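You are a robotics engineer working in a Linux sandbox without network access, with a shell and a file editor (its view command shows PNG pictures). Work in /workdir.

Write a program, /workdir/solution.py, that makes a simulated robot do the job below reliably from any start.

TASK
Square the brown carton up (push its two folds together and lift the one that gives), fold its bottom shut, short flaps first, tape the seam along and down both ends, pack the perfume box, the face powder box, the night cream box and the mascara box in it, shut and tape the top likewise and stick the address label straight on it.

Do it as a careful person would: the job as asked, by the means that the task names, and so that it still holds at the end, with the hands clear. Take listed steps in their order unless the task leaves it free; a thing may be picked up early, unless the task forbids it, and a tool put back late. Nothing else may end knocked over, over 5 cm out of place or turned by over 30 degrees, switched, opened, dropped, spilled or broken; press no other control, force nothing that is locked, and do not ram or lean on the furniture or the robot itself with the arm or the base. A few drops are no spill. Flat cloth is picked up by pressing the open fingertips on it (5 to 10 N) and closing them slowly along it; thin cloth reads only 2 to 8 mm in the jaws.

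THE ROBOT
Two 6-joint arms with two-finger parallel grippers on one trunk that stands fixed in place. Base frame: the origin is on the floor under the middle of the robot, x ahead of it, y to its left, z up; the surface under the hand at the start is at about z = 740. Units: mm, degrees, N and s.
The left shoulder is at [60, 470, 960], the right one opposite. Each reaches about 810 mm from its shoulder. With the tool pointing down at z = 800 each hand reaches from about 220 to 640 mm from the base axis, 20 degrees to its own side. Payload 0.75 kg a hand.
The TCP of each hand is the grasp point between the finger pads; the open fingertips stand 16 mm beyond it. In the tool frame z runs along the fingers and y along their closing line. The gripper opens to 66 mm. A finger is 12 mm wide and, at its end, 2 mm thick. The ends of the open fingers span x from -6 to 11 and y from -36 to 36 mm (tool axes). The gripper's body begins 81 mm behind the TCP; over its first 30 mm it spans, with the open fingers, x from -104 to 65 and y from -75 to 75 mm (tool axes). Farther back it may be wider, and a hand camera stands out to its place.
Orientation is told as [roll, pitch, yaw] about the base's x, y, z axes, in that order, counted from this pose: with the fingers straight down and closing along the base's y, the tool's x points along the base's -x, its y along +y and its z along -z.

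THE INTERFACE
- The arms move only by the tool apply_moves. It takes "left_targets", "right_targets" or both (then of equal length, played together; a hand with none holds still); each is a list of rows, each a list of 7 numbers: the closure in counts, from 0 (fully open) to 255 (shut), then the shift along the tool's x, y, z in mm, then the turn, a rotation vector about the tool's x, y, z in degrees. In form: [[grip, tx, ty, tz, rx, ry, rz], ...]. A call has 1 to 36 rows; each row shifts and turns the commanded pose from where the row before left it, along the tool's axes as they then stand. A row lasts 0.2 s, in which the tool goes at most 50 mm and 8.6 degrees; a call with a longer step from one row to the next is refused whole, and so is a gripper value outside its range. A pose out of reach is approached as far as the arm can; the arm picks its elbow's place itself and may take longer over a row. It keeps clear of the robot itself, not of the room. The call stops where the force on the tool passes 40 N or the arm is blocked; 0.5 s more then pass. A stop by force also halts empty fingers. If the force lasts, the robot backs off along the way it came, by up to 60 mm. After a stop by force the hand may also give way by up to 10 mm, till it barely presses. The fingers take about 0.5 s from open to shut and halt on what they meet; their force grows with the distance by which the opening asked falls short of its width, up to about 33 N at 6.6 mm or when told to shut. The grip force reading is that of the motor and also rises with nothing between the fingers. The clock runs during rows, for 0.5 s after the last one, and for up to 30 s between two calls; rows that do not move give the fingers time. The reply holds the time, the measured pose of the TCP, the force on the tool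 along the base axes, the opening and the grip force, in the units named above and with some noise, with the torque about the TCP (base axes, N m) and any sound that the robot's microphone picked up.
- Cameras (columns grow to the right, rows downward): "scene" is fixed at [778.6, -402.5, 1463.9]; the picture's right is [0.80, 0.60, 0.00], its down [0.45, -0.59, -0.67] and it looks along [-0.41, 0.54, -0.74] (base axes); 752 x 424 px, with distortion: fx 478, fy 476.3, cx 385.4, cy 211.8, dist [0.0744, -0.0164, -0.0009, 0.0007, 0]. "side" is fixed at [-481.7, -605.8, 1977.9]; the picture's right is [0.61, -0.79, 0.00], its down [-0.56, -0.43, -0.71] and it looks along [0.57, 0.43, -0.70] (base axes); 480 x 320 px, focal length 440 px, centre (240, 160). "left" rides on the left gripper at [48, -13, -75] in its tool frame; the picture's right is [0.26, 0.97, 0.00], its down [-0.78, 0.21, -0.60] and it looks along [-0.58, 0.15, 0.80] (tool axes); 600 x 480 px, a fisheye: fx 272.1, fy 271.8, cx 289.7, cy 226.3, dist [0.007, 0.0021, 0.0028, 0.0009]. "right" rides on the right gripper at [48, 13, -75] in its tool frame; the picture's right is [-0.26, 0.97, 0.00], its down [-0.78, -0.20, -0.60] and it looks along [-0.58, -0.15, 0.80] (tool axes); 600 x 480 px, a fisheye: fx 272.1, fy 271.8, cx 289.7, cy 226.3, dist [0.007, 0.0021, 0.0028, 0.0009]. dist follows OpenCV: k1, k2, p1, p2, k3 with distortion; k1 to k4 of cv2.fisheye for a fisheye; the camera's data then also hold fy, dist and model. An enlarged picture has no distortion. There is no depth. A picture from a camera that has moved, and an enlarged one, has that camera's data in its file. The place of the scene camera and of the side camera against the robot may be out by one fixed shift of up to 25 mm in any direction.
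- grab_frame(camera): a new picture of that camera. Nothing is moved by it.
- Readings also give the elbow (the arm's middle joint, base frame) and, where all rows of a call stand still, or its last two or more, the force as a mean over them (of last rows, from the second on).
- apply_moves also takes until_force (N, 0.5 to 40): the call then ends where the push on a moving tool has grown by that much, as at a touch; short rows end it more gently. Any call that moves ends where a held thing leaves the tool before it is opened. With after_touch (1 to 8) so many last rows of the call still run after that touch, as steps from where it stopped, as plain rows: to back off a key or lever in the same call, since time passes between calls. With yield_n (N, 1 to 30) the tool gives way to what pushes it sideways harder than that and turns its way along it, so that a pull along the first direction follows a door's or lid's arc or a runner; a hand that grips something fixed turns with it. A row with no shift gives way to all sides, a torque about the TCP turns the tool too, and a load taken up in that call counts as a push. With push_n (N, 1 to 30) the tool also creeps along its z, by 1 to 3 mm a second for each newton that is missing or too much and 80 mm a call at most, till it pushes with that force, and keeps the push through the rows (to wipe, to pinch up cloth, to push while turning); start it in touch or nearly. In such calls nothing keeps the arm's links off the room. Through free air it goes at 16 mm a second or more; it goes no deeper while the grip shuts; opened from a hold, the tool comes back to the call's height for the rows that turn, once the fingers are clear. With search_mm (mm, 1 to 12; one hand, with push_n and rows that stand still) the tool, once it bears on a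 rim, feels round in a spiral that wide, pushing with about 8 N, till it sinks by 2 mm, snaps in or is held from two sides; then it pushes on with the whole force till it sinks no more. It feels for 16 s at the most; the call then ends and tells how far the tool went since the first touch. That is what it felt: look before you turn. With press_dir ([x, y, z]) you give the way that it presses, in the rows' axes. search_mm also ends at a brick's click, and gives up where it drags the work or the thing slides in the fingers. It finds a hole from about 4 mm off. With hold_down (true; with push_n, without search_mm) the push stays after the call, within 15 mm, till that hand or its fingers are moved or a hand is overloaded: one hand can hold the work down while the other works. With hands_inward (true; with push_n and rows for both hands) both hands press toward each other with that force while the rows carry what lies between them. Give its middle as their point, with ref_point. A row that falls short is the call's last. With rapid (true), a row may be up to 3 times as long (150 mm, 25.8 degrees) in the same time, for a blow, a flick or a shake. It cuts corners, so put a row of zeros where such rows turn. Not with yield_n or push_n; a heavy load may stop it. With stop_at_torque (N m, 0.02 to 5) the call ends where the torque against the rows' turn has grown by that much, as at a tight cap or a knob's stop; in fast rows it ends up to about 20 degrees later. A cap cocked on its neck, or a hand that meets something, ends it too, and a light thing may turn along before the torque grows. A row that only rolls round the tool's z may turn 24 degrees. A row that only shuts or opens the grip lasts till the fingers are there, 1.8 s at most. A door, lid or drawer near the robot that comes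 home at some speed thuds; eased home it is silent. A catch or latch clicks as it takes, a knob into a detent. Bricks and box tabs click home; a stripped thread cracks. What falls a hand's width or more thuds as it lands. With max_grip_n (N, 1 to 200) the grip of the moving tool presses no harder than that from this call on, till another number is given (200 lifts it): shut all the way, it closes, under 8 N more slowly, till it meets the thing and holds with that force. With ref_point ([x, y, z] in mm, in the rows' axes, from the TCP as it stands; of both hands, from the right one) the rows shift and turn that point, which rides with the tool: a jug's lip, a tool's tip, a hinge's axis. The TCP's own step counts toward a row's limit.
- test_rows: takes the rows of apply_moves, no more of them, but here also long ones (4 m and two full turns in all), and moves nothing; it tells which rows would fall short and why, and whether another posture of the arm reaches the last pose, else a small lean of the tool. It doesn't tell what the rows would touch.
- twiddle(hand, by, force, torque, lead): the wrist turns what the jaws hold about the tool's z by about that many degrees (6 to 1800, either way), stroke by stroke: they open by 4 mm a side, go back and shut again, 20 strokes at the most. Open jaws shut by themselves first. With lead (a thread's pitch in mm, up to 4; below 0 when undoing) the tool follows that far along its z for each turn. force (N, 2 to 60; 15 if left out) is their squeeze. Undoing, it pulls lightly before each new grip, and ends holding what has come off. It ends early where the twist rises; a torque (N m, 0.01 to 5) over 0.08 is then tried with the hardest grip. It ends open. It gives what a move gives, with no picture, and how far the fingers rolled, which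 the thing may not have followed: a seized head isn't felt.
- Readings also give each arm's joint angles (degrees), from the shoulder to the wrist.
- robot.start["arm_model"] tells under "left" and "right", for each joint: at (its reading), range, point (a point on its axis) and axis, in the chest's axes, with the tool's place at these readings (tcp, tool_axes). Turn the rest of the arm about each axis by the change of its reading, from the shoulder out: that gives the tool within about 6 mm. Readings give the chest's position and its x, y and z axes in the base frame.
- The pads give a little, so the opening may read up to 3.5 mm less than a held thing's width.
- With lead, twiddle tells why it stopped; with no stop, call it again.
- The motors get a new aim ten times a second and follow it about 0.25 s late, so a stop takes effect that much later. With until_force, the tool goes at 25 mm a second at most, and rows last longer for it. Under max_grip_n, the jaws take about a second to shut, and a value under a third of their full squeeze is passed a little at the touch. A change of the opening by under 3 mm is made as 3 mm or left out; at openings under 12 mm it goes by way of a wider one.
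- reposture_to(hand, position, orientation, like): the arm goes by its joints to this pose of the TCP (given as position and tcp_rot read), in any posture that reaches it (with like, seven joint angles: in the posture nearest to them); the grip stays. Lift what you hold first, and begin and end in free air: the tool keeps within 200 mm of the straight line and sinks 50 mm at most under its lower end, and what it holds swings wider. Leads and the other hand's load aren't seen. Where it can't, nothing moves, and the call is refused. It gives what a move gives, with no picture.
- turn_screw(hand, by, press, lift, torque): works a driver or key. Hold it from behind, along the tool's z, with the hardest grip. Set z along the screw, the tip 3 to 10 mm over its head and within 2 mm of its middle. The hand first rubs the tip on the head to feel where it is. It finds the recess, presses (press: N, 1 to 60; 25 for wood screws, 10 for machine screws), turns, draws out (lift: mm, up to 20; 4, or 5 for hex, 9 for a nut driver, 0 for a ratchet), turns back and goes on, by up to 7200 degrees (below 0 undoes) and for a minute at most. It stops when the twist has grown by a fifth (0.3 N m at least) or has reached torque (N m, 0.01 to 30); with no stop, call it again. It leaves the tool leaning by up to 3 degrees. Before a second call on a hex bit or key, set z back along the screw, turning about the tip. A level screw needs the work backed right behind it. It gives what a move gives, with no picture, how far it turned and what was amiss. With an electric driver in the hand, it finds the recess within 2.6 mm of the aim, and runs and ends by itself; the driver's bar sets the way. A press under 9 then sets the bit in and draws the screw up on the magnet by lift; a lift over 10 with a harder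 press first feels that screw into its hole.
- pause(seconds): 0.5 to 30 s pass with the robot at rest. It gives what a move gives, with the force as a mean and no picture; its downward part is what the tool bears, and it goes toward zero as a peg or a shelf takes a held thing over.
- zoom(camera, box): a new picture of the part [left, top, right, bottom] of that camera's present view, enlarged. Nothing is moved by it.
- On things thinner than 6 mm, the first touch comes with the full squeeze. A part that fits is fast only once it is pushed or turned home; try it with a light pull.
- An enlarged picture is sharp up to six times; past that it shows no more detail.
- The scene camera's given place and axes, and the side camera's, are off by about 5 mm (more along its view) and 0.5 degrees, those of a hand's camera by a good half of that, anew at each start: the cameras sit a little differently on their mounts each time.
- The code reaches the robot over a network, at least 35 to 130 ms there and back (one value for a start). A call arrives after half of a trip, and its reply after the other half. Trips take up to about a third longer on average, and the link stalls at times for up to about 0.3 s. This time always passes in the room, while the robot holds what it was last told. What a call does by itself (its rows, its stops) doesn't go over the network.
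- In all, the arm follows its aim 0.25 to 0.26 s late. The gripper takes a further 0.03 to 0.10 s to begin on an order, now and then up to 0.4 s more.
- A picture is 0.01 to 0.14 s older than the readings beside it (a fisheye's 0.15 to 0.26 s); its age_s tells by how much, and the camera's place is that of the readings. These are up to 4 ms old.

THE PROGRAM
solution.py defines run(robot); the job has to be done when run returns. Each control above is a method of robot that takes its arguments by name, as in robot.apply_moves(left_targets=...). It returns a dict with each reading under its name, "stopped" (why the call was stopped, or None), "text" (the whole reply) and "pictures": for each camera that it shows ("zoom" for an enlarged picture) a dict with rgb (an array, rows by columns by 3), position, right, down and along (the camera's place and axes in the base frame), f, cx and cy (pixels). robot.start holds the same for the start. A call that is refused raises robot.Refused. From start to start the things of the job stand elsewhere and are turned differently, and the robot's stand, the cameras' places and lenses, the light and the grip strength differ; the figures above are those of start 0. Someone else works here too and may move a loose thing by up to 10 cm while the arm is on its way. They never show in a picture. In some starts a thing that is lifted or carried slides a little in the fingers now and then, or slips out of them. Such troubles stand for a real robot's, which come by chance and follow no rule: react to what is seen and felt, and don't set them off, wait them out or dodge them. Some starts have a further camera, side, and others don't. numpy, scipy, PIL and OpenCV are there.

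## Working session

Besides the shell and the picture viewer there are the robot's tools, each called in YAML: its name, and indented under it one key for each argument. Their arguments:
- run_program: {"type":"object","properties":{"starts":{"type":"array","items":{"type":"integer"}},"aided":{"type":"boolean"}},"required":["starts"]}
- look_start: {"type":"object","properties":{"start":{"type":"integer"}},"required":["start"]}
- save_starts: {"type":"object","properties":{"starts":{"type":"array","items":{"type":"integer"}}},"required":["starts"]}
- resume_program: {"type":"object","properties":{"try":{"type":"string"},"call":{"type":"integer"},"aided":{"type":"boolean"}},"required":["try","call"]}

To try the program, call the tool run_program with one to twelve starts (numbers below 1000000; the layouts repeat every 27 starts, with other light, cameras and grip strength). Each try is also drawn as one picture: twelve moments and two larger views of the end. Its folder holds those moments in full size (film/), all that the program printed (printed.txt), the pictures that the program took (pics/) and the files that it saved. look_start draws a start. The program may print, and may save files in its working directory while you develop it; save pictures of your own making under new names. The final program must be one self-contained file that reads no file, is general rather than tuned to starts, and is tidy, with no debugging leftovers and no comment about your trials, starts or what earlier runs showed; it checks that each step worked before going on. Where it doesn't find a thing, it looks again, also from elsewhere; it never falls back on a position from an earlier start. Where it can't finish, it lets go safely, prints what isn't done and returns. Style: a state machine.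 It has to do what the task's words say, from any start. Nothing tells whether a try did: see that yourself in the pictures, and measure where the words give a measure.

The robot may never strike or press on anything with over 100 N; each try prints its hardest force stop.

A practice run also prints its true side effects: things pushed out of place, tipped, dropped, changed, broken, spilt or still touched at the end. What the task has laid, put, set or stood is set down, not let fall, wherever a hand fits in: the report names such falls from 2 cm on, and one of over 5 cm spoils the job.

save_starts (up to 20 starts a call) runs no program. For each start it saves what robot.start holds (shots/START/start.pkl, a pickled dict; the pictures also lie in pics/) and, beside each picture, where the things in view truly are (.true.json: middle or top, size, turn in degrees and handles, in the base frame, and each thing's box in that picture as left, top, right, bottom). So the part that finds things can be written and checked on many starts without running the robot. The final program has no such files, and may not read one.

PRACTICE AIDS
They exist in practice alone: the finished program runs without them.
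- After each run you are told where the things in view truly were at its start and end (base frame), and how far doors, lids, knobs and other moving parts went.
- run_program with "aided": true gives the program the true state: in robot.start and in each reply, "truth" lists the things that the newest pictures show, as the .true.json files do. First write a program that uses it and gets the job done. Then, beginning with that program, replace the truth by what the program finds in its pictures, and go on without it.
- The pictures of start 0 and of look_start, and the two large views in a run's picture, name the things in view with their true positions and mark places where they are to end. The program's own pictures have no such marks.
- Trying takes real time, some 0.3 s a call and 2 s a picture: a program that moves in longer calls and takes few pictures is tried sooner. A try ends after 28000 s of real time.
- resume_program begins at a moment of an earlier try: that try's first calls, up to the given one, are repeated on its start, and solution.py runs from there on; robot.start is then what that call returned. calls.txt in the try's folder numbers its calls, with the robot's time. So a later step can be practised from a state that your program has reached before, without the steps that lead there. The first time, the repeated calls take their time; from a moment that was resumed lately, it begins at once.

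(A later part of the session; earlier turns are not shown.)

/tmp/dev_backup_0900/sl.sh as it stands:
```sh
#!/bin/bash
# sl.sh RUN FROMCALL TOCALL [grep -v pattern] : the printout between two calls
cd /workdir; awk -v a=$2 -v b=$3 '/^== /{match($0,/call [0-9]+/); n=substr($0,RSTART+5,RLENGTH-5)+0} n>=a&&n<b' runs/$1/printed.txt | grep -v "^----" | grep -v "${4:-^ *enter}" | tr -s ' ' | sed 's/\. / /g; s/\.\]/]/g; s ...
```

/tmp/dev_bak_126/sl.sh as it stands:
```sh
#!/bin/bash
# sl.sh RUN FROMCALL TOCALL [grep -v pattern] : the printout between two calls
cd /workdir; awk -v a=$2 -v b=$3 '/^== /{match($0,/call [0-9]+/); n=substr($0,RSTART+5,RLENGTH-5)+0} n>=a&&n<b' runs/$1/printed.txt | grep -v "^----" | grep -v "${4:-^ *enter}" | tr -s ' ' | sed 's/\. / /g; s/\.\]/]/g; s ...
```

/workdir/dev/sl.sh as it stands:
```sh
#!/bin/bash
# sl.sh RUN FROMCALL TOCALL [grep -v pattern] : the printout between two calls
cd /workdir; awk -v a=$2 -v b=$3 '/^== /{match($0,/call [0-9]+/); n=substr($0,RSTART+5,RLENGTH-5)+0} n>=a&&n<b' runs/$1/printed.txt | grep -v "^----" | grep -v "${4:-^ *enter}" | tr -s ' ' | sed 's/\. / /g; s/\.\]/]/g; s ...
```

```bash
cd /workdir; W=170 dev/sl.sh 128_start173 540 730 | head -120
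```

```text
== put_gun_back (call 546, 965 s)
== check_tape (call 557, 985 s)
 carton [368.5 40 20.5 90.2 90 90 90.5 90 ] 0.93 [0.3 0.2 0.2 0.3 2.9 3 2.4 3 ]
 true-seen [-359.2 91.4 -856 ] [0 0 -20.5] 
 tape 72 71 70 76 61 64 68 69 71 71 72 72 71 73 71 79 35 32 32 31
== tip_over (call 582, 1037 s)
 carton [368 39.7 20.9 89.7 90 90 85.8 90 ] 0.93 [0.4 0.4 0.3 0.5 12 12 3 12 ]
 true-seen [-358 94.1 -856 ] [0 0 -20.9] 
 tongs [array([-56.9, 73.3, 32.3]), array([-55 , -75.1, 33.5])]
 tongs [array([-58.6, 74.2, 34 ]), array([-59.1, -73.4, 32.5])]
== set_upright (call 602, 1085 s)
 carton [399.6 45.9 16.9 90.5 1.3 1.6 1.5 -1.4] 0.91 [0.3 0.3 0.3 0.5 0.6 4.7 0.6 2.7]
 true-seen [-844 72.2 395.7] [-13.3 89.3 -13.3] 
 flap 2.2
 flap 2.2
 R upright moved [-1 4 -0] [0 0 0] bt=1 ft=2 lt=0 lw=90 rt=0 l [0 2 2] F[4 -5 9] w2.2 snap
set_upright: the right arm has no posture for its way
 T [362 48 787] hd 22.2 up 1.00 bt=1 bw=90 fb=90 ft=2 lb=90 lt=0 lw=90 rt=0 rw=90
== back_off (call 641, 1158 s)
== set_upright (call 644, 1163 s)
 carton [364.7 46.1 21.8 90.6 1.4 0.4 1.5 0.1] 0.98 [0.4 0.3 0.2 0.3 0.5 0.6 0.6 1.2]
 true-seen [-355.7 92.8 -787.4] [0 0 -21.8] ft=1
 flap 0.0
set_upright: the flap is not in the left hand
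 T [384 58 787] hd 17.4 up 1.00 bb=90 bt=1 bw=90 fb=90 ft=1 lb=90 lt=0 lw=90 rt=0
== back_off (call 668, 1207 s)
== set_upright (call 671, 1211 s)
 carton [385.8 56.2 16.7 90.7 1.3 0.7 1.5 0.5] 0.95 [0.3 0.2 0.2 0.3 0.4 0.7 0.6 0.9]
 true-seen [-385.6 57 -787.4] [0 0 -16.7] ft=1
 flap 0.0
set_upright: the flap is not in the left hand
 T [398 64 787] hd 13.8 up 1.00 bb=90 bt=1 bw=90 fb=90 ft=1 lb=90 lt=0 lw=90 rt=0
== back_off (call 695, 1256 s)
== set_upright (call 698, 1260 s)
 carton [400.6 61.8 13.1 90.6 1.4 0.4 1.5 0.8] 0.93 [0.3 0.2 0.2 0.3 0.5 0.7 0.6 0.8]
 true-seen [-404.1 30.7 -787.4] [0 0 -13.1] ft=1
 flap 2.5
 flap 2.5
 R upright moved [138 -8 1] [0 0 -2] bt=1 ft=0 lt=4 lw=90 rt=0 l [2 -4 18] F[-4 5 18] w2.2
set_upright: the right arm has no posture for its way
 T [496 89 788] hd 19.9 up 1.00 bb=90 bt=1 bw=90 fb=90 ft=0 lb=90 lt=4 lw=90 rt=0
== end at back_off (call 725, 1312 s) 6 to do
```

```bash
cd /workdir; ls; ls tries 2>/dev/null | tail -3; cat dev/sl.sh; cat dev/pv.py
```

```text
__pycache__
dev
pics
runs
shots
solution.py
start0
v
#!/bin/bash
# sl.sh RUN FROMCALL TOCALL [grep -v pattern] : the printout between two calls
cd /workdir; awk -v a=$2 -v b=$3 '/^== /{match($0,/call [0-9]+/); n=substr($0,RSTART+5,RLENGTH-5)+0} n>=a&&n<b' runs/$1/printed.txt | grep -v "^----" | grep -v "${4:-^ *enter}" | tr -s ' ' | sed 's/\. / /g; s/\.\]/]/g; s/\[ /[/g' | cut -c1-${W:-150}
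"""pv.py run from to [cols scale every]: sheet of the program's pictures"""
import sys,glob,cv2,json,numpy as np
run,a,b=sys.argv[1],int(sys.argv[2]),int(sys.argv[3]); cols,k,ev=(list(map(float,sys.argv[4:]))+[5,.45,1][len(sys.argv)-4:]); cols=int(cols)
t={int(l.split()[0]):l.split()[1] for l in open('/workdir/runs/%s/calls.txt'%run) if l[0].isdigit()}
F=sorted((int(f.split('/')[-1].split('_')[0]),f) for f in glob.glob('/workdir/runs/%s/pics/*.png'%run)); ims=[]
for n,f in [x for x in F if a<=x[0]<=b][::int(ev)]:
    im=cv2.resize(cv2.imread(f),(int(600*k),int(480*k)),interpolation=cv2.INTER_AREA); p=json.load(open(f[:-3]+'json'))['position']
    cv2.putText(im,'%d %s %d,%d,%d'%(n,f.split('_')[-1][0],*p),(3,14),0,.45,(0,255,255),1); ims.append(im)
ims+=[0*ims[0]]*(-len(ims)%cols); cv2.imwrite('/workdir/v/a.png',np.vstack([np.hstack(ims[i:i+cols]) for i in range(0,len(ims),cols)]))
```

```bash
cd /workdir; cat dev/p_5ways.py
```

```text
# ---------------------------------------------------------------- the hands' ways

TIP, CORNER = vec(4, 0, 16), vec(-1, 0, 16)      # of the fingertips, in the tool's frame
OPEN, SHUT = 0, 255
RIGHT, FAR, LEFT, NEAR = ALL_FLAPS = range(4)
ON_FLAPS, ON_BOTTOM = 116.0, 47.4      # height of the carton's middle as it stands on the one or the other
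LID = LONG_HINGE + CARD      # from the middle up to the face of the shut flaps


def leaning(azimuth, lean):
    """The direction downward that leans so far toward an azimuth."""
    return rot(azimuth * EZ) @ vec(sind(lean), 0, -cosd(lean))


def touch(point, z, x=-EZ, tip=TIP):
    """The tool with its fingertip at a point and its fingers along z."""
    return Pose(point, tool_axes(z, x)) @ Pose(-vec(tip))


def stepped(keys, n):
    """Rows of numbers that go from key to key, in n steps each."""
    return [vec(a) + (vec(b) - vec(a)) * (i + 1) / n for a, b in zip(keys, keys[1:]) for i in range(n)]


def box_grip(box, lean, shift=None):
    """The tool's pose on a box, in the frame of its foot; fingers that lean toward its x take a long box by its near end."""
    shift = -np.ptp(box.size[:2]) * min(lean / 60, 0.52) if shift is None else shift
    return Pose((shift, 0, box.size[2] / 2 + 4), rot(-lean * EY) @ TOOL_DOWN) @ Pose((-4, 0, -10))


def box_grips(box):
    """The grips on a box, the plainest first."""
    spare = np.ptp(box.size[:2])
    return [box_grip(box, lean) for lean in (0, 15, 28, 36, 42, 48)] + [box_grip(box, 0, end * spare) for end in (-0.5, 0.5) if spare]


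def spun(grip, turn):
    return Pose(R=rot(turn * EZ)) @ grip


def reaching(arm, point, heading):
    """The fingertips at a point, leaning as far as its distance calls for."""
    return touch(point, leaning(heading, np.interp(distance(arm, point), (600, 680, 700, 725), (10, 32, 40, 49))))


def drawing(arm, box, move, end, swing):
    """Shut fingers that press on the middle or an end of a box and draw it along."""
    hand = reaching(arm, box.foot @ vec(end * (box.size[0] / 2 - 14), 0, box.size[2]), bearing(arm, box.place) + swing)
    pressed = hand.shifted(-12 * EZ)
    return from_above(hand, 45) + [pressed, pressed.shifted(move + 6 * unit(move)), hand.shifted(move), hand.shifted(move + 30 * EZ)]


def nudging(arm, box, side, turn, swing):
    """Shut fingers that turn a box by pushing on the end of one of its four sides, in the frame of its foot, and where that leaves it."""
    along, out = np.roll(box.size[:2], side) / 2
    end, heading = np.sign(turn) * (along - 8), bearing(arm, box.place) + swing
    pivot = -(along ** 2 + out ** 2) / 3.5 / end * EX
    hands = []
    for angle in np.linspace(0, turn, 5):
        frame = box.foot @ Pose(R=rot(90 * side * EZ)) @ Pose().turned(angle * EZ, pivot)
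        behind = max(-frame.R[:, 1] @ rot(heading * EZ) @ EX, 0)      # there the finger's back meets the upper edge
        point = frame @ vec(end, -out - (4 + 11 * behind if angle else 12), box.size[2] - 10)
        hands.append(box.foot.inv() @ reaching(arm, point, heading))
    return from_above(hands[0], 45) + hands[1:] + [hands[-1].shifted(30 * EZ)], box.at((*frame.p[:2], box.place[2] + 0.8 * turn))


def distance(arm, point):
    """How far a point is from the arm's shoulder, seen from above."""
    return np.linalg.norm(point[:2] - arm.points[1][:2])


def bearing(arm, point):
    """The direction from the arm's shoulder to a point."""
    return np.degrees(np.arctan2(point[1] - arm.points[1][1], point[0] - arm.points[1][0]))


def from_above(pose, height=60.0):
    return [pose.shifted(height * EZ), pose]


def off_the_table(hand):
    """The hand's pose, raised if its fingertips would press on the table."""
    return hand.shifted(max(TABLE - swept([hand], 20)[:, 2].min(), 0) * EZ)


def head_on(pose, *backs):
    return [pose.back(d) for d in backs] + [pose]


def drag_offset(arm, start, end):
    return vec(-26, 97, 0) if arm.side > 0 else -100 * rot(bearing(arm, (start + end) / 2) * EZ) @ EX


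def dragging(arm, start, end, offset, lean):
    """A fingertip on the flat carton, this far off its middle at half way, as that goes from one place to another."""
    middle = lying((start + end) / 2, TABLE + 10)
    spot = middle.p + offset
    n = int(max(np.linalg.norm((end - start)[:2]) / 12, abs(end[2] - start[2]) / 6)) + 1
    return [touch(lying(x, TABLE + 10) @ (middle.inv() @ spot), leaning(bearing(arm, spot), lean))
            for x in [start] + stepped([start, end], n)]


def sliding(track, down):
    """The pushes of fingertips that press on something and take it along this track."""
    return [(5 * unit(b.p - a.p) - down * EZ, TIP) for a, b in zip(track, track[1:])]


def drag_slack(arm, start, end):
    return min(map(arm.slack, dragging(arm, start, end, drag_offset(arm, start, end), 13))) - 10


FOLD_JAWS = 12.0      # with one finger on the table, the other then meets the right fold at its hinge
FOLD_TIPS = vec(CORNER, (4, FOLD_JAWS / 2 + 2, 16))
SQUARING = [(2, 16, 0, 23, 35), (8, 16, 0, 23, 35), (16, 15, 0.5, 23, 35), (30, 13.5, 2, 27, 35), (45, 10.5, 3.5, 38, 36),
            (60, 8, 4, 40, 39), (75, 6, 4.5, 40, 42), (90, 4, 5.5, 42, 44), (104, 2.5, 7, 45, 46)]
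"""Shear, push along and down, lean of the left and of the right hand."""
OVERBENDING = [(104, 2, 7, 0), (120, 1, 7, 0), (137, 0, 6, 0), (137, 0, 6, 0), (118, 0, 2, 0), (100, 0, 0, 10), (90, 0, 0, 40)]
"""Shear, push along and down, and how far the finger is off the carton."""


def squaring(key, rests=(4.3, 9.2), folds=(170, -170)):
    """Both hands at the flat carton, as the right one lifts its fold; they began at these heights and places."""
    shear, _, _, lean_left, lean_right = key
    lifted = (rot(-shear * EX) - rot(-2 * EX)) @ vec(0, -WIDTH, 0)
    return (touch((0, folds[0], rests[0] + 10 * (sind(lean_left) - sind(23))), leaning(-90, lean_left), -EZ, FOLD_TIPS[0]),
            touch((0, folds[1], rests[1]) + lifted, leaning(90, lean_right), -EX, FOLD_TIPS[1]))


def overbending(key, fold=170):
    """The left hand on the upper wall of the lying carton, whose left fold is at this place."""
    shear, _, _, off = key
    return touch((0, fold - 150 - WIDTH * cosd(shear), 8 + WIDTH * sind(shear) + off), leaning(-90, 32), tip=vec(10, 0, 16))


def round_the_top(fold=170):
    """The left hand from its fold to above the upper wall."""
    below = [touch((0, fold + y, z), leaning(-90, 45), tip=CORNER) for y, z in ((12, 16), (52, 100), (60, 170))]
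    return below + [overbending((104, 0, 0, 25), fold)]


def flap_frame(which, angle):
    """An upper flap in the carton's frame: x along its hinge, y inward, z from the hinge to the free edge."""
    turn = rot(90 * which * EZ)
    return Pose(turn @ vec(0, -(WIDTH, LENGTH)[which % 2] / 2, (LONG_HINGE, SHORT_HINGE)[which % 2]), turn @ rot(-angle * EX))


def flap_grip(which, angle, along=-70.0, lean=50.0, reach=50.0):
    """The tool's pose with a long flap between its fingers."""
    return flap_frame(which, angle) @ Pose((along, -1.7, reach), tool_axes(leaning(0, lean), -EZ))


CREASED, SPRUNG = 33.0, 14.0      # a short flap is first bent this far, and springs back to here
TRAPPING, AJAR = 65.0, 32.0      # a long flap keeps both short ones level at this angle, and springs back to here
HALF_OPEN = 47.0      # a flap that has been folded down springs back to here


def creasing(which, angle, shear=90.0):
    """The left hand on a short flap, leaning from its own side."""
    side = 1 if which == NEAR else -1
    return flap_grip(which, angle, 10 * side, 13 * side, 56).turned((shear - 90) * EZ, flap_frame(which, 0).p)


def on_flap(which, angle, along, reach, off):
    """A point off an upper flap's outer face."""
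    return flap_frame(which, angle) @ vec(along, -CARD - off, reach)


def into_flap(which, angle, newtons):
    return newtons * flap_frame(which, angle).R[:, 1]


FOLDING = [(CREASED, 5), (50, 4.5), (68, 3.5), (90, 2.5), (104, 2.5), (92, 1.5)]      # a short flap's angle and the push it takes


def held_wall(shear):
    """From the middle of the sheared carton to where it would be if it were square, its right wall staying put."""
    return Pose(WIDTH / 2 * (EY - vec(cosd(shear), sind(shear), 0)))


def lifting_grip(angle=0.0, lean=45.0):
    """The right hand on the flap by which it stands the carton up."""
    return flap_grip(RIGHT, angle, -35, lean, 56)


def lifting(arm, place, shear, angle=0.0):
    """That grip on the lying carton and the way to it, at a lean that keeps the wrist ahead of the trunk."""
    middle = lying_middle(lying(place), shear)
    for lean in (45, 53, 61):
        grip = held_wall(shear) @ lifting_grip(angle, lean)
        before = (middle @ grip).shifted(43 * middle.R[:, 2])
        if before.back(arm.lengths[2]).p[0] > 130:
            break
    return grip, from_above(before, 50) + from_above(middle @ grip, 130)[::-1]


def on_far_flap(angle, off=0.0, back=0.0):
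    """The left hand, open along the seam, with its far finger on the far flap; it may be moved back along the seam."""
    point = on_flap(FAR, angle, 15, 52, off)
    return touch(point - (back + 33 + 2 * sind(min(angle, 90))) * EX, leaning(-90, 8), -EY)


def on_near_flap(angle, off=0.0):
    point = on_flap(NEAR, angle, -15, np.interp(angle, (50, 90), (52, 43)), off + 3.5)
    return touch(point, leaning(0, 50))


def on_left_flap(angle, off=0.0):
    """The left hand, shut, on the left flap or beside it; a flap that leans out meets the fingers with its edge."""
    point = on_flap(LEFT, angle, 20, 52, 2 - min(angle, 0) / 5)
    return touch(point + off * EY, leaning(-115, 38))


def straddling(angle=90.0, along=50.0):
    """The right hand, open, as it pushes the right flap down and lands with a finger on each long flap."""
    point = on_flap(RIGHT, angle, along, 52, 0)
    return touch(point + 18 * EY, leaning(58, 48))


def beside_seam(along):
    """The right hand, open, on the right flap and out of the gun's way."""
    return touch((along, -59, LID), leaning(84, 58))


def tongs(arm, off=0.0, along=-57.0):
    """A hand, half open, with both fingertips on a long wall; at this corner it stays higher than the feeder as the carton tips."""
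    return touch((along, arm.side * (WIDTH / 2 + CARD + off), 33), -arm.side * EY)


GUN_GRIP = Pose((47, 0, -11), TOOL_DOWN)      # in the gun's frame
ROLLER, ROLLER_RADIUS, ROLL_RIM = vec(234.2, -32.8, 0), 12.5, vec(120, 80.5, -26)
GUN_LOAD = 0.33, GUN_GRIP.inv() @ vec(132, 12, 0)
ENDS = LENGTH / 2 + CARD + ROLLER_RADIUS      # the roller's middle as it runs on an end wall
TOP = LID + ROLLER_RADIUS      # and on the shut flaps
GUN_REACH = 550.0      # with the wrist farther out, the shoulder does not lift the gun


def slipped(x):
    """The hand's pose on the gun after that has shifted and turned in the fingers."""
    return GUN_GRIP @ Pose().turned(x[3:], (4, 0, -11)).shifted(x[:3])


def gun_at(s, z, tilt, swing=2.0):
    """The gun in the carton's frame, its roller on the seam's line and its handle raised by the tilt.

    At the near end it is swung a little, which keeps the forearm's roll off its stop."""
    axes = np.stack([-vec(cosd(tilt), 0, sind(tilt)), vec(-sind(tilt), 0, cosd(tilt)), EY], 1)
    return Pose((s, 0, z), rot(np.interp(s, (-ENDS - 14, -ENDS, -55), (-swing - 3, -swing, 0)) * EZ) @ axes) @ Pose(-ROLLER)


def gun_rising(gun, slide):
    """The gun as it is rolled up over the rim of its tape, which keeps its weight off the fingers."""
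    drawn = vec(max((gun @ (250 * EY))[0] - 465, 0), slide, 0)      # to where the arm can lift it
    return [(gun @ Pose().turned(-80 * t * EX, ROLL_RIM)).shifted(-t * drawn) for t in np.linspace(0, 1, 19)]


def gun_aloft(gun):
    """The gun upright and nose down, above the place where it lay."""
    hand = lying(place_of(gun)) @ gun_at(0, 0, 50) @ GUN_GRIP
    return Pose((*np.minimum((gun @ GUN_GRIP.p)[:2], (400, 350)), TABLE + 370), hand.R) @ GUN_GRIP.inv()


LEG = 45.0      # of tape down each end
AGAINST_THE_END = [(-ENDS, LID - LEG, 80, newtons, 0) for newtons in (4, 7, 7)]
UP_THE_END = [(-ENDS, LID - 39, 80, 7, 2), (-ENDS, LID - 26, 80, 7, 2.5), (-ENDS, LID - 11, 80, 7, 3)]
ONTO_THE_LID = [(-ENDS, LID + 2, 80, 2, 3), (-ENDS + 2, LID + 20, 80, 0, 3), (-98, LID + 18, 80, 1, 1), (-94, TOP, 80, 2, -4),
                (-82, TOP, 80, 2, -6)]
ALONG_THE_SEAM = [(s, TOP, tilt, 2, -6) for s, tilt in ((-60, 78), (-35, 74), (-10, 67), (15, 58), (40, 49), (60, 41), (78, 32), (95, 24))]
OVER_THE_EDGE = [(99, TOP, 22, 2, 0), (ENDS + 4, TOP, 20, 1, 0), (ENDS + 3, LID - 9, 20, 0, -1.5)]
CUTTING = [(ENDS, LID - LEG, 20, -2, 0), (ENDS + 2, LID - LEG + 3, 45, -2, 0), (ENDS + 8, LID - LEG + 6, 62, -2, 0),
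           (ENDS + 40, LID - LEG + 14, 62, 0, 0)]
"""The roller's place along the seam and its height, the gun's tilt, and the roller's push along the seam and upward."""
TAPING = [(-ENDS - 14, LID + 40, 80), (-ENDS - 14, LID - LEG, 80)] + [
    key[:3] for key in AGAINST_THE_END + UP_THE_END + ONTO_THE_LID + ALONG_THE_SEAM + OVER_THE_EDGE + CUTTING]


def tipping(share):
    """The carton's middle, from where it stood on its flaps to where it lies on its far end."""
    return Pose((0, 0, np.interp(share, (0, 0.25, 0.75, 1), (ON_FLAPS, 160, 160, LENGTH / 2 + CARD))),
                rot(np.interp(share, (0.15, 0.85), (0, 90)) * EY))


def righting(share):
    """The middle of the carton, now with its open end up, from where it lay on one end to where it stands."""
    return Pose((0, 0, np.interp(share, (0, 0.2, 0.6, 0.8, 1), (LENGTH / 2 + CARD, 130, 125, 75, ON_BOTTOM + 2))),
                rot(np.interp(share, (0.15, 0.85), (-90, 0)) * EY))


def righting_grip(angle=0.0, lean=45.0):
    """The left hand on the flap by which it sets the carton on its bottom."""
    return flap_grip(LEFT, angle, -55, lean, 54) @ Pose(R=rot(180 * EZ))


def spreading(angle, off=0.0):
    """The right hand, shut, inside the right flap."""
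    point = on_flap(RIGHT, angle, 0, 52, -CARD - 3 - off)
    return touch(point, leaning(15, 42))


SPREAD, WIDE = -75.0, -37.0      # the long flaps are bent out this far, and spring back to here
FLOOR = 2 * CARD - ON_BOTTOM
PACKING = {"perfume box": (-34, 0, 14), "face powder box": (45, 14, 0), "night cream box": (45, 14, 0), "mascara box": (-34, 0, 14)}
"""Where along the seam each box's pile is; the hand's lean and its shift along the box."""


def packing_grip(box, turn=0.0):
    _, lean, shift = PACKING[box.name]
    return spun(box_grip(box, lean, shift), turn)


LABEL_PLACE = Pose((0, -FLAP / 2, LID), rot(180 * EZ))      # in the carton's frame


def label_grip(lean, azimuth=0.0, roll=1, height=0.0):
    """The right hand with the label's free edge between its fingertips, in the label's frame."""
    return touch((9, 0, height), leaning(180 + azimuth, 90 - lean), roll * rot(azimuth * EZ) @ EY)


def labelling(grip):
    """The right hand as it comes down with the label in this grip, lays its far edge on and slides off it."""
    hands = [LABEL_PLACE @ grip.turned(-27 * EY, 9 * EX).shifted(height * EZ) for height in (60, 28, 5)]
    return hands + [hands[-1].back(50)]


def on_label(along, height, swing):
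    """The left hand with both fingertips on the label."""
    return LABEL_PLACE @ touch((along, 0, height), leaning(swing, 15), EZ)
```

```bash
cd /workdir; cat dev/p_5yplan.py dev/p_2room.py
```

```text
# ---------------------------------------------------------------- sharing out the table

def station_work(left, right):
    """Each hand's poses at the station, in its frame, and the balls of the carton and the gun as they move there."""
    poses, things = {left: [], right: []}, []
    for middle, wide in ((Pose(ON_FLAPS * EZ), 0), (Pose(ON_BOTTOM * EZ), WIDE)):
        guns = [middle @ gun_at(*key) for key in TAPING[::2] + TAPING[-4:]]
        poses[left] += [gun @ GUN_GRIP for gun in guns]
        poses[left] += [middle @ p for p in (creasing(FAR, 0), on_far_flap(SPRUNG, 25), on_far_flap(108), on_left_flap(wide, 25), on_left_flap(90))]
        poses[right] += [middle @ p for p in (on_near_flap(0, 25), on_near_flap(108), straddling(), beside_seam(-10),
                                              flap_grip(RIGHT, wide, lean=60), flap_grip(RIGHT, TRAPPING, lean=60))]
        things += carton_blocks(middle, up=(2 * wide, 0, 2 * wide, 0), down=(90 * bool(wide),) * 4)
        things += [block for gun in guns for block in gun_blocks(gun)]
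    poses[left] += [tipping(0) @ tongs(left, 15), righting(1) @ righting_grip(SPREAD)]
    poses[right] += [tipping(0) @ tongs(right, 15), tipping(0) @ lifting_grip(), righting(1) @ spreading(0), righting(1) @ spreading(SPREAD)]
    return poses, balls_of(things)


def turning_work(left, right):
    """The same for turning the carton over."""
    shares = np.linspace(0.5, 1, 5)
    poses = {arm: [tipping(share) @ tongs(arm, 15) for share in shares] for arm in (left, right)}
    poses[left].append(righting(0) @ righting_grip())
    return poses, balls_of([block for share in shares for block in carton_blocks(tipping(share), up=(90,) * 4)])


def squaring_work(left, right):
    """The same for squaring the carton and taking it up, in the frame of the flat carton."""
    poses = dict(zip((left, right), map(list, zip(*[squaring(key, folds=(178, -178)) for key in SQUARING]))))
    poses[left] += round_the_top()
    poses[right] += [lying_middle(Pose((x, 0, 0)), 90) @ lifting_grip() for x in (-45, 0)]
    rising = [block for shear in (*range(10, 50, 4), 135) for block in flat_carton(Pose(-8 * EY), shear)]
    return poses, balls_of(flat_carton(Pose()) + rising)


class Work:
    """What a piece of work sweeps, to be tried at several places."""

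    def __init__(self, poses, balls):
        self.poses = poses
        self.balls = thinned(np.vstack([balls] + [swept(p, 30) for p in poses.values()]))

    def at(self, place):
        return placed(lying(place), self.balls)

    def slack(self, place):
        frame = lying(place)
        return min(arm.slack(frame @ pose) for arm, poses in self.poses.items() for pose in poses)


class Plan:
    """Where the carton is squared, where it is packed, how it gets there and where the boxes wait."""

    def __init__(self, rig, room, edge, flat, gun):
        self.rig, self.room, self.edge = rig, room, edge
        packing, opening_up, turning = (Work(*work(*rig.arms)) for work in (station_work, squaring_work, turning_work))
        self.station = self.best(product(range(365, 490, 10), range(30, 200, 15), range(14, 33, 2)), (395, 90, 24),
                                 lambda x: self.station_margins(x, packing))
        self.square = self.best(product(range(400, 550, 10), range(-15, 155, 15), range(-20, 21, 5)), (490, 40, 0),
                                lambda x: self.square_margins(x, opening_up))
        self.turning = self.best(product(range(400, 520, 10), range(0, 150, 15), range(0, 31, 6)), self.station,
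                                 lambda x: self.turning_margins(x, turning))
        self.open_carton = Group(carton_blocks(lying(self.station, TABLE + ON_BOTTOM), up=(WIDE, 0, WIDE, 0)))
        legs = self.drag_legs(flat)
        hands = [hand for arm in rig.arms for leg in legs for hand in dragging(arm, *leg, drag_offset(arm, *leg), 13)]
        self.busy = np.vstack([packing.at(self.station), opening_up.at(self.square), turning.at(self.turning),
                               self.gun_sweep(gun, self.slide(gun)), *map(self.drag_sweep, legs), swept(hands)])
        self.busy = self.busy[self.busy[:, 2] - self.busy[:, 3] < TABLE + 70]

    @staticmethod
    def best(places, liked, margins):
        """The place whose least margin is greatest, and that lies near the one liked."""
        def cost(x):
            return 0.04 * np.linalg.norm((vec(x) - liked) * (1, 1, 3))

        best, worth = None, -np.inf
        for place in sorted(places, key=cost):
            least = 15.0
            for margin in margins(vec(place)):
                least = min(least, margin)
                if least - cost(place) <= worth:
                    break
            else:
                best, worth = vec(place), least - cost(place)
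        print("   best", best, vec(list(margins(best))).round(), Room.worst)  # DEV
        return best

    def station_margins(self, place, packing):
        left = self.rig.left
        near, far = (lying(place, TABLE + z) @ gun_at(*key[:3]) @ GUN_GRIP for z, key in ((ON_BOTTOM, AGAINST_THE_END[0]), (ON_FLAPS, CUTTING[0])))
        yield place[0] - self.edge - 55
        yield GUN_REACH - 10 - np.hypot(*left.wrist(far)[:2]) - 0.2 * (105 - place[1])
        yield max([3 * (172 - q[3] % 360 + min(left.offset[3], 0)) for q in left.postures(near) if q[4] > 0] + [-99])
        yield packing.slack(place) - 5
        yield self.room.free(packing.at(place))

    def square_margins(self, place, work):
        yield place[0] - self.edge - 95
        yield work.slack(place) - 20
        yield 3 * drag_slack(self.rig.right, place, place)
        yield self.room.free(work.at(place))
        yield 15 if self.rig.right.entries(dense(lifting(self.rig.right, place, 85)[1])) else -30

    def turning_margins(self, place, work):
        yield place[0] - self.edge - 110
        yield work.slack(place) - 10
        yield self.room.free(work.at(place))

    def slide(self, gun):
        """How far the gun has to be drawn away from the wall as it is raised."""
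        return next((s for s in range(60, 220, 20) if gap(self.room.blocks["wall"], self.gun_sweep(gun, s)) > 20), 220)

    @staticmethod
    def gun_sweep(gun, slide):
        poses = gun_rising(gun, slide)
        poses = poses[::3] + sample(poses[-1], [gun_aloft(gun)], 40, 15)
        return np.vstack([swept([p @ GUN_GRIP for p in poses], 66)] + [balls_of(gun_blocks(p)) for p in poses])

    @staticmethod
    def drag_sweep(stops):
        rim = shell(-116, 116, -172, 172, 10, 10, 15)
        rim = rim[(np.abs(rim[:, :2]) > (115, 171)).any(1)]
        return np.vstack([placed(lying(x), rim) for a, b in zip(stops, stops[1:])
                          for x in stepped([a, b], int(np.abs((b - a) * (1, 1, 3)).max() / 12) + 1)])

    def drag_legs(self, flat):
        """The legs by which the flat carton gets to where it is squared; it takes both hands to turn it."""
        goal = vec(*self.square[:2], flat[2] + wrap(self.square[2] - flat[2]))

        def legs(way):
            stops = [flat] + [stop for a, b in zip(way, way[1:]) for stop in stepped([a, b], int(abs(b[2] - a[2]) / 60) + 1)]
            return list(zip(stops, stops[1:]))

        def worth(way):
            reach = [drag_slack(arm, a, b) for a, b in legs(way) if abs(b[2] - a[2]) > 1 for arm in self.rig.arms]
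            return (min(self.room.free(self.drag_sweep(way), ("table", "carton")), 12) - 100 * (min(reach + [0]) < 0)
                    - 0.02 * np.linalg.norm(np.diff(way, axis=0)[:, :2], axis=1).sum() - 0.3 * len(way))

        places = product(np.arange(self.edge + 70, 560, 20), range(-80, 171, 25))
        best = max([[flat, goal]] + [[flat, vec(*p, flat[2]), vec(*p, goal[2]), goal] for p in places], key=worth)
        print("   drag way", best[1], round(worth(best)))  # DEV
        return legs(best)

    def grip_room(self, arm, box):
        """By how much the arm's best grip on a box is within its reach and clear of other things."""
        def room(hand):
            least = min(arm.slack(hand) - 14, self.room.free(swept(head_on(hand, 25), box.jaws), (box.name, "table", "carton")) - 2)
            return least if any(abs(q[4]) > STRETCHED + 3 and abs(q[5]) < 168 for q in arm.postures(hand)) else min(least, -20)

        return max(room(box.foot @ spun(*way)) for way in product(box_grips(box), box.turns))

    def draws(self, arm, box):
        """The ways to draw a box to where the arm has room to grip it, in the frame of its foot, the best first."""
        def sliding_room(move):
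            there = box.at(box.place + move)
            return min(self.standing_room(there), gap(self.room.blocks["carton"], balls_of([there])), 8)

        def worth(path):
            return min(self.room.free(swept(dense(path)), (box.name, "table")), *[arm.slack(hand) - 10 for hand in path], 10)

        moves = [length * rot(heading * EZ) @ EX for length in (45, 85, 125) for heading in range(0, 360, 20)]
        moves = [move for move in moves if min(map(sliding_room, stepped([0 * move, move], 6))) > sliding_room(0 * move) - 3]
        rooms = vec([min(self.grip_room(arm, box.at(box.place + move)), 25) for move in moves])
        moves = [moves[i] for i in np.argsort(-rooms, kind="stable")[:5] if rooms[i] > 5]
        paths = [drawing(arm, box, *way) for way in product(moves, (0, -1, 1), (0, 20, -20, 35, -35))]
        print("   room", round(self.grip_room(arm, box)), "draws", np.sort(rooms.round())[::-3], vec(moves).round()[:2].tolist(), max(map(worth, paths), default=None))  # DEV
        return [[box.foot.inv() @ hand for hand in path] for path in paths if worth(path) > 0][:10]

    def pushes(self, arm, box):
        """The pushes after which the arm has more room to grip a box, the best first."""
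        pushes = [nudging(arm, box, side, share * box.period, swing) for share in (0.4, -0.4, 0.25, -0.25, 0.1, -0.1)
                  for side in range(4) for swing in (0, 15, -15, 28, -28)]
        pushes = [(path, pushed) for path, pushed in pushes if pushed.foot.gap(box.foot)[0] < 55
                  and self.standing_room(pushed) > min(self.standing_room(box), 0) - 2]
        gains = vec([self.grip_room(arm, pushed) for _, pushed in pushes]) - self.grip_room(arm, box)
        Plan.tried = pushes; print("   room", self.grip_room(arm, box), "gains", np.sort(gains.round())[::-5])  # DEV
        return [pushes[i][0] for i in np.argsort(-gains, kind="stable") if gains[i] > 3]

    def hand_room(self, box, grip, *things):
        """How much room the left hand has for this grip on a box, with these things in place of the carton."""
        hand = box.foot @ grip
        balls = swept(head_on(hand, 45), box.jaws)
        bent = max([q[4] - 10 for q in self.rig.left.postures(hand) if abs(q[5]) < 160] + [-99])
        return min(bent, self.rig.left.slack(hand) - 15, self.room.free(balls, (box.name, "table", "carton")),
                   *[gap(thing, balls) - 8 for thing in things])

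    def packing_room(self, box):
        return max(self.hand_room(box, packing_grip(box, turn), self.open_carton) for turn in box.turns)

    def standing_room(self, box):
        """By how much a box keeps off the table's edge and off other things."""
        return min(corners([box])[:, 0].min() - self.edge, self.room.free(balls_of([box]), (box.name, "table", "carton")))

    def waiting_room(self, box, *grips):
        """By how much a box keeps out of the work, and leaves room to pack it and for these other grips."""
        yield self.rig.left.slack(box.foot @ box_grip(box, 0)) - 25
        yield gap(box, self.busy)
        yield self.standing_room(box) - 7
        yield self.packing_room(box)
        yield from (self.hand_room(box, grip) for grip in grips)

    def waiting_place(self, box, grip):
        places = [(x, y, bearing(self.rig.left, (x, y)) + turn)
                  for x, y, turn in product(range(250, 660, 15), range(120, 640, 15), (0, -40, 40, -80, 80))]
        return box.at(self.best(places, (330, 450, 0), lambda x: self.waiting_room(box.at(x), grip)))


# ---------------------------------------------------------------- keeping clear

def shell(x0, x1, y0, y1, z0, z1, pitch=22.0):
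    """Points all over the faces of a block, as balls of no size."""
    axes = [np.linspace(a, b, int(np.ceil((b - a) / pitch)) + 1) for a, b in ((x0, x1), (y0, y1), (z0, z1))]
    grid = np.stack(np.meshgrid(*axes, indexing="ij"), -1).reshape(-1, 3)
    grid = grid[((grid == grid.min(0)) | (grid == grid.max(0))).any(1)]
    return np.c_[grid, np.zeros(len(grid))]


PALM = np.vstack([shell(-24, 28, -75, 75, -111, -77), shell(20, 68, -28, 28, -98, -72),
                  shell(-104, -44, -22, 22, -152, -105), shell(-44, -20, -22, 22, -105, -85),
                  [[0, 0, -135, 32], [0, 0, -165, 32], [0, 0, -200, 38]]])


def fingers(width):
    """Balls along both fingers at this opening."""
    balls = []
    for t in np.linspace(0, 1, 5):
        for x in (-1 - 24 * t, 4, 10 + 20 * t):
            for y in (width / 2, width / 2 + 2 + 26 * t):
                balls += [[x, y, 16 - 76 * t, 0], [x, -y, 16 - 76 * t, 0]]
    return vec(balls)


class Block:
    """A box in the room: its middle pose and its size."""

    def __init__(self, pose, size):
        self.pose, self.size = pose, vec(size)

    def distance(self, points):
        d = np.abs((points - self.pose.p) @ self.pose.R) - self.size / 2
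        return np.linalg.norm(np.maximum(d, 0), axis=-1) + np.minimum(d.max(-1), 0)


class Group:
    """Blocks taken as one thing."""

    def __init__(self, blocks):
        self.blocks = blocks

    def distance(self, points):
        return np.min([block.distance(points) for block in self.blocks], 0)


def placed(pose, balls):
    return np.c_[pose @ balls[:, :3], balls[:, 3]]


def balls_of(blocks):
    return np.vstack([placed(b.pose, shell(*np.outer(b.size, (-0.5, 0.5)).ravel())) for b in blocks])


def swept(poses, width=0.0):
    """Balls of the hand at all these poses."""
    hand = np.vstack([PALM, fingers(width)])
    return np.vstack([placed(pose, hand) for pose in poses])


def thinned(balls, pitch=12.0):
    return balls[np.unique(np.round(balls / pitch), axis=0, return_index=True)[1]]


def gap(thing, balls):
    return (thing.distance(balls[:, :3]) - balls[:, 3]).min()


PARK = vec(0, -20, 100, 0, 80, 0)      # joint angles at which an arm is out of the way


class Room:
    """What the arms have to keep clear of, and ways round it."""

    def __init__(self, rig):
        self.rig = rig
        self.blocks = {"table": Block(Pose((700, 0, TABLE - 50)), (1000, 3000, 100)),
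                       "deck": Block(Pose((-122, 0, 738)), (600, 3000, 200))}
        self.carried = {arm: np.zeros((0, 4)) for arm in rig.arms}
        self.leeway = 4      # by so much a hand may cut into the padding round things and into its spare reach
        self.random = np.random.default_rng(0)

    def body(self, arm, q, width=None):
        """The arm, its hand and what it carries, as balls (x, y, z, radius)."""
        pose, joints, _ = arm.chain(q)
        width = (66 if arm.grip < 200 else arm.width) if width is None else width
        hand = np.vstack([PALM, fingers(width), self.carried[arm]])
        t = np.linspace(0, 1, 8)[:, None]
        links = np.vstack([joints[1] + (joints[2] - joints[1]) * t[4:], joints[2] + (joints[4] - joints[2]) * t])
        return np.vstack([placed(pose, hand), np.c_[links, np.full(len(links), 36.0)]])

    def gaps(self, arm, q, width=None, other=None, but=()):
        """The distance from the arm at these joint angles to each thing, and to the balls of the other arm."""
        balls = self.body(arm, q, width)
        gaps = {name: gap(block, balls) for name, block in self.blocks.items() if name not in but}
        if other is not None:
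            gaps["other arm"] = (cdist(balls[:, :3], other[:, :3]) - balls[:, 3:] - other[:, 3]).min() - 8
        return gaps

    def free(self, balls, but=("table",)):
        """The least distance from these balls to a thing."""
        Room.worst = min((gap(block, balls), name) for name, block in self.blocks.items() if name not in but)[1]  # DEV
        return min(gap(block, balls) for name, block in self.blocks.items() if name not in but)

    def partner(self, arm):
        other = self.rig.right if arm is self.rig.left else self.rig.left
        return self.body(other, other.q_goal)

    def clearance(self, arm, qs, width=None, other=None, but=()):
        return min(min(self.gaps(arm, q, width, other, but).values()) for q in qs)

    def route(self, arm, goal, width=None, margin=30.0):
        """Joint angles to pass on a free way to the goal."""
        other, start = self.partner(arm), arm.q_goal
        ends = [self.gaps(arm, q, width, other) for q in (start, goal)]
        steepest = max(abs(arm.fk(q).R[2, 2]) for q in (start, goal)) + 0.3

        def free(q):
            if arm.laden and (abs(q[4]) < STRETCHED + 1 or abs(arm.fk(q).R[2, 2]) > steepest):
                return False
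            away = [np.abs(q - end).max() for end in (start, goal)]
            gaps = self.gaps(arm, q, width, other)
            wide_berth = min(gaps.values()) - 40 if len(self.carried[arm]) else gaps["other arm"]
            if abs(q[4]) < STRETCHED + 2 and wide_berth < 110 and away[0] > 15:      # a change of posture would be refused
                return False
            return all(d >= min(margin, *(e[name] - 4 + 0.4 * a for e, a in zip(ends, away))) for name, d in gaps.items())

        def joined(a, b):
            n = int(np.abs((b - a) * (1, 1, 1, 0.5, 0.5, 0.3)).sum() / 2.5) + 2
            return all(free(a + t * (b - a)) for t in self.random.permutation(np.linspace(0, 1, n)))

        if len(self.carried[arm]):      # a straight line tilts the load least
            line = arm.follow(dense([arm.fk(start), arm.fk(goal)], 20), start)
            if line is not None and np.abs(line[-1] - goal).max() < 5 and np.abs(line[:, 4]).min() > STRETCHED and all(map(free, line)):
                return [*line[4:-2:4], goal]
        if joined(start, goal):
            return [goal]
        trees = [[start]], [[goal]]
        for attempt in range(3000):
            spread = vec(20, 25, 25, 30, 30, 30) * min(self.random.uniform(0.3, 1.6), 0.3 + attempt / 60)
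            a, b = self.random.permutation([start, goal, PARK] if attempt > 100 else [start, goal])[:2]
            q = a + self.random.random() * (b - a) + spread * self.random.normal(size=6)
            q = np.clip(q, arm.limits[:, 0] + 8, arm.limits[:, 1] - 8)
            tcp = arm.fk(q).p
            if not (150 < tcp[0] < 680 and tcp[2] < 1300 and abs(q[0]) < 85 and free(q)):
                continue
            links = []
            for tree in trees:
                near = sorted(tree, key=lambda way: np.abs(way[-1] - q).sum())[:3]
                links.append(next((way for way in near if joined(way[-1], q)), None))
            if links[0] and links[1]:
                print("   route", arm.name, attempt) if attempt > 150 else 0  # DEV
                return links[0][1:] + [q] + links[1][::-1]
            for tree, way in zip(trees, links):
                if way:
                    tree.append(way + [q])
        raise Trouble("no free way for the %s arm" % arm.name)

    def travel(self, arm, q, grip=None):
        """Take the arm to these joint angles without touching anything."""
        for tries_left in (2, 1, 0):
            try:
                for stop in self.route(arm, q, None if grip is None else 66):
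                    self.rig.swing(arm, stop, grip)
                return
            except Stopped as why:
                print("travel", arm.name, why, arm.q, stop)  # DEV
                if not tries_left:
                    raise

    def choose(self, arm, paths, width=None, but=(), enough=15.0):
        """Of several paths, the first that is clear enough, or the clearest: (its number, joint angles, clearance)."""
        best = None
        for rank, ways in enumerate(paths):
            for qs in arm.courses(ways, 12 - self.leeway):
                room = self.clearance(arm, qs, width, None, but)
                flip = (qs[0, 4] < 0) * (14 if len(self.carried[arm]) and arm.q_goal[4] > 0 else 2)
                score = min(room, enough) - 0.3 * rank - 0.004 * np.abs(qs[0] - arm.q_goal).sum() - flip
                if best is None or score > best[0]:
                    best = score, rank, qs, room
            if best and best[3] > enough - 0.3 * rank:
                break
        if best is None:
            raise Trouble("the %s arm has no posture for its way" % arm.name)
        return best[1:]

    def enter(self, arm, paths, grip, but=("carton", "table")):
        """Go to the beginning of the best of these paths; returns its number."""
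        rank, qs, room = self.choose(arm, paths, None if grip is None else 66 * (1 - grip / 255), but)
        print("   enter", arm.name, rank, qs[0].round(), qs[-1].round(), round(room))  # DEV
        if room < -self.leeway:
            raise Trouble("no room for the %s hand" % arm.name)
        self.travel(arm, qs[0], grip)
        return rank
```

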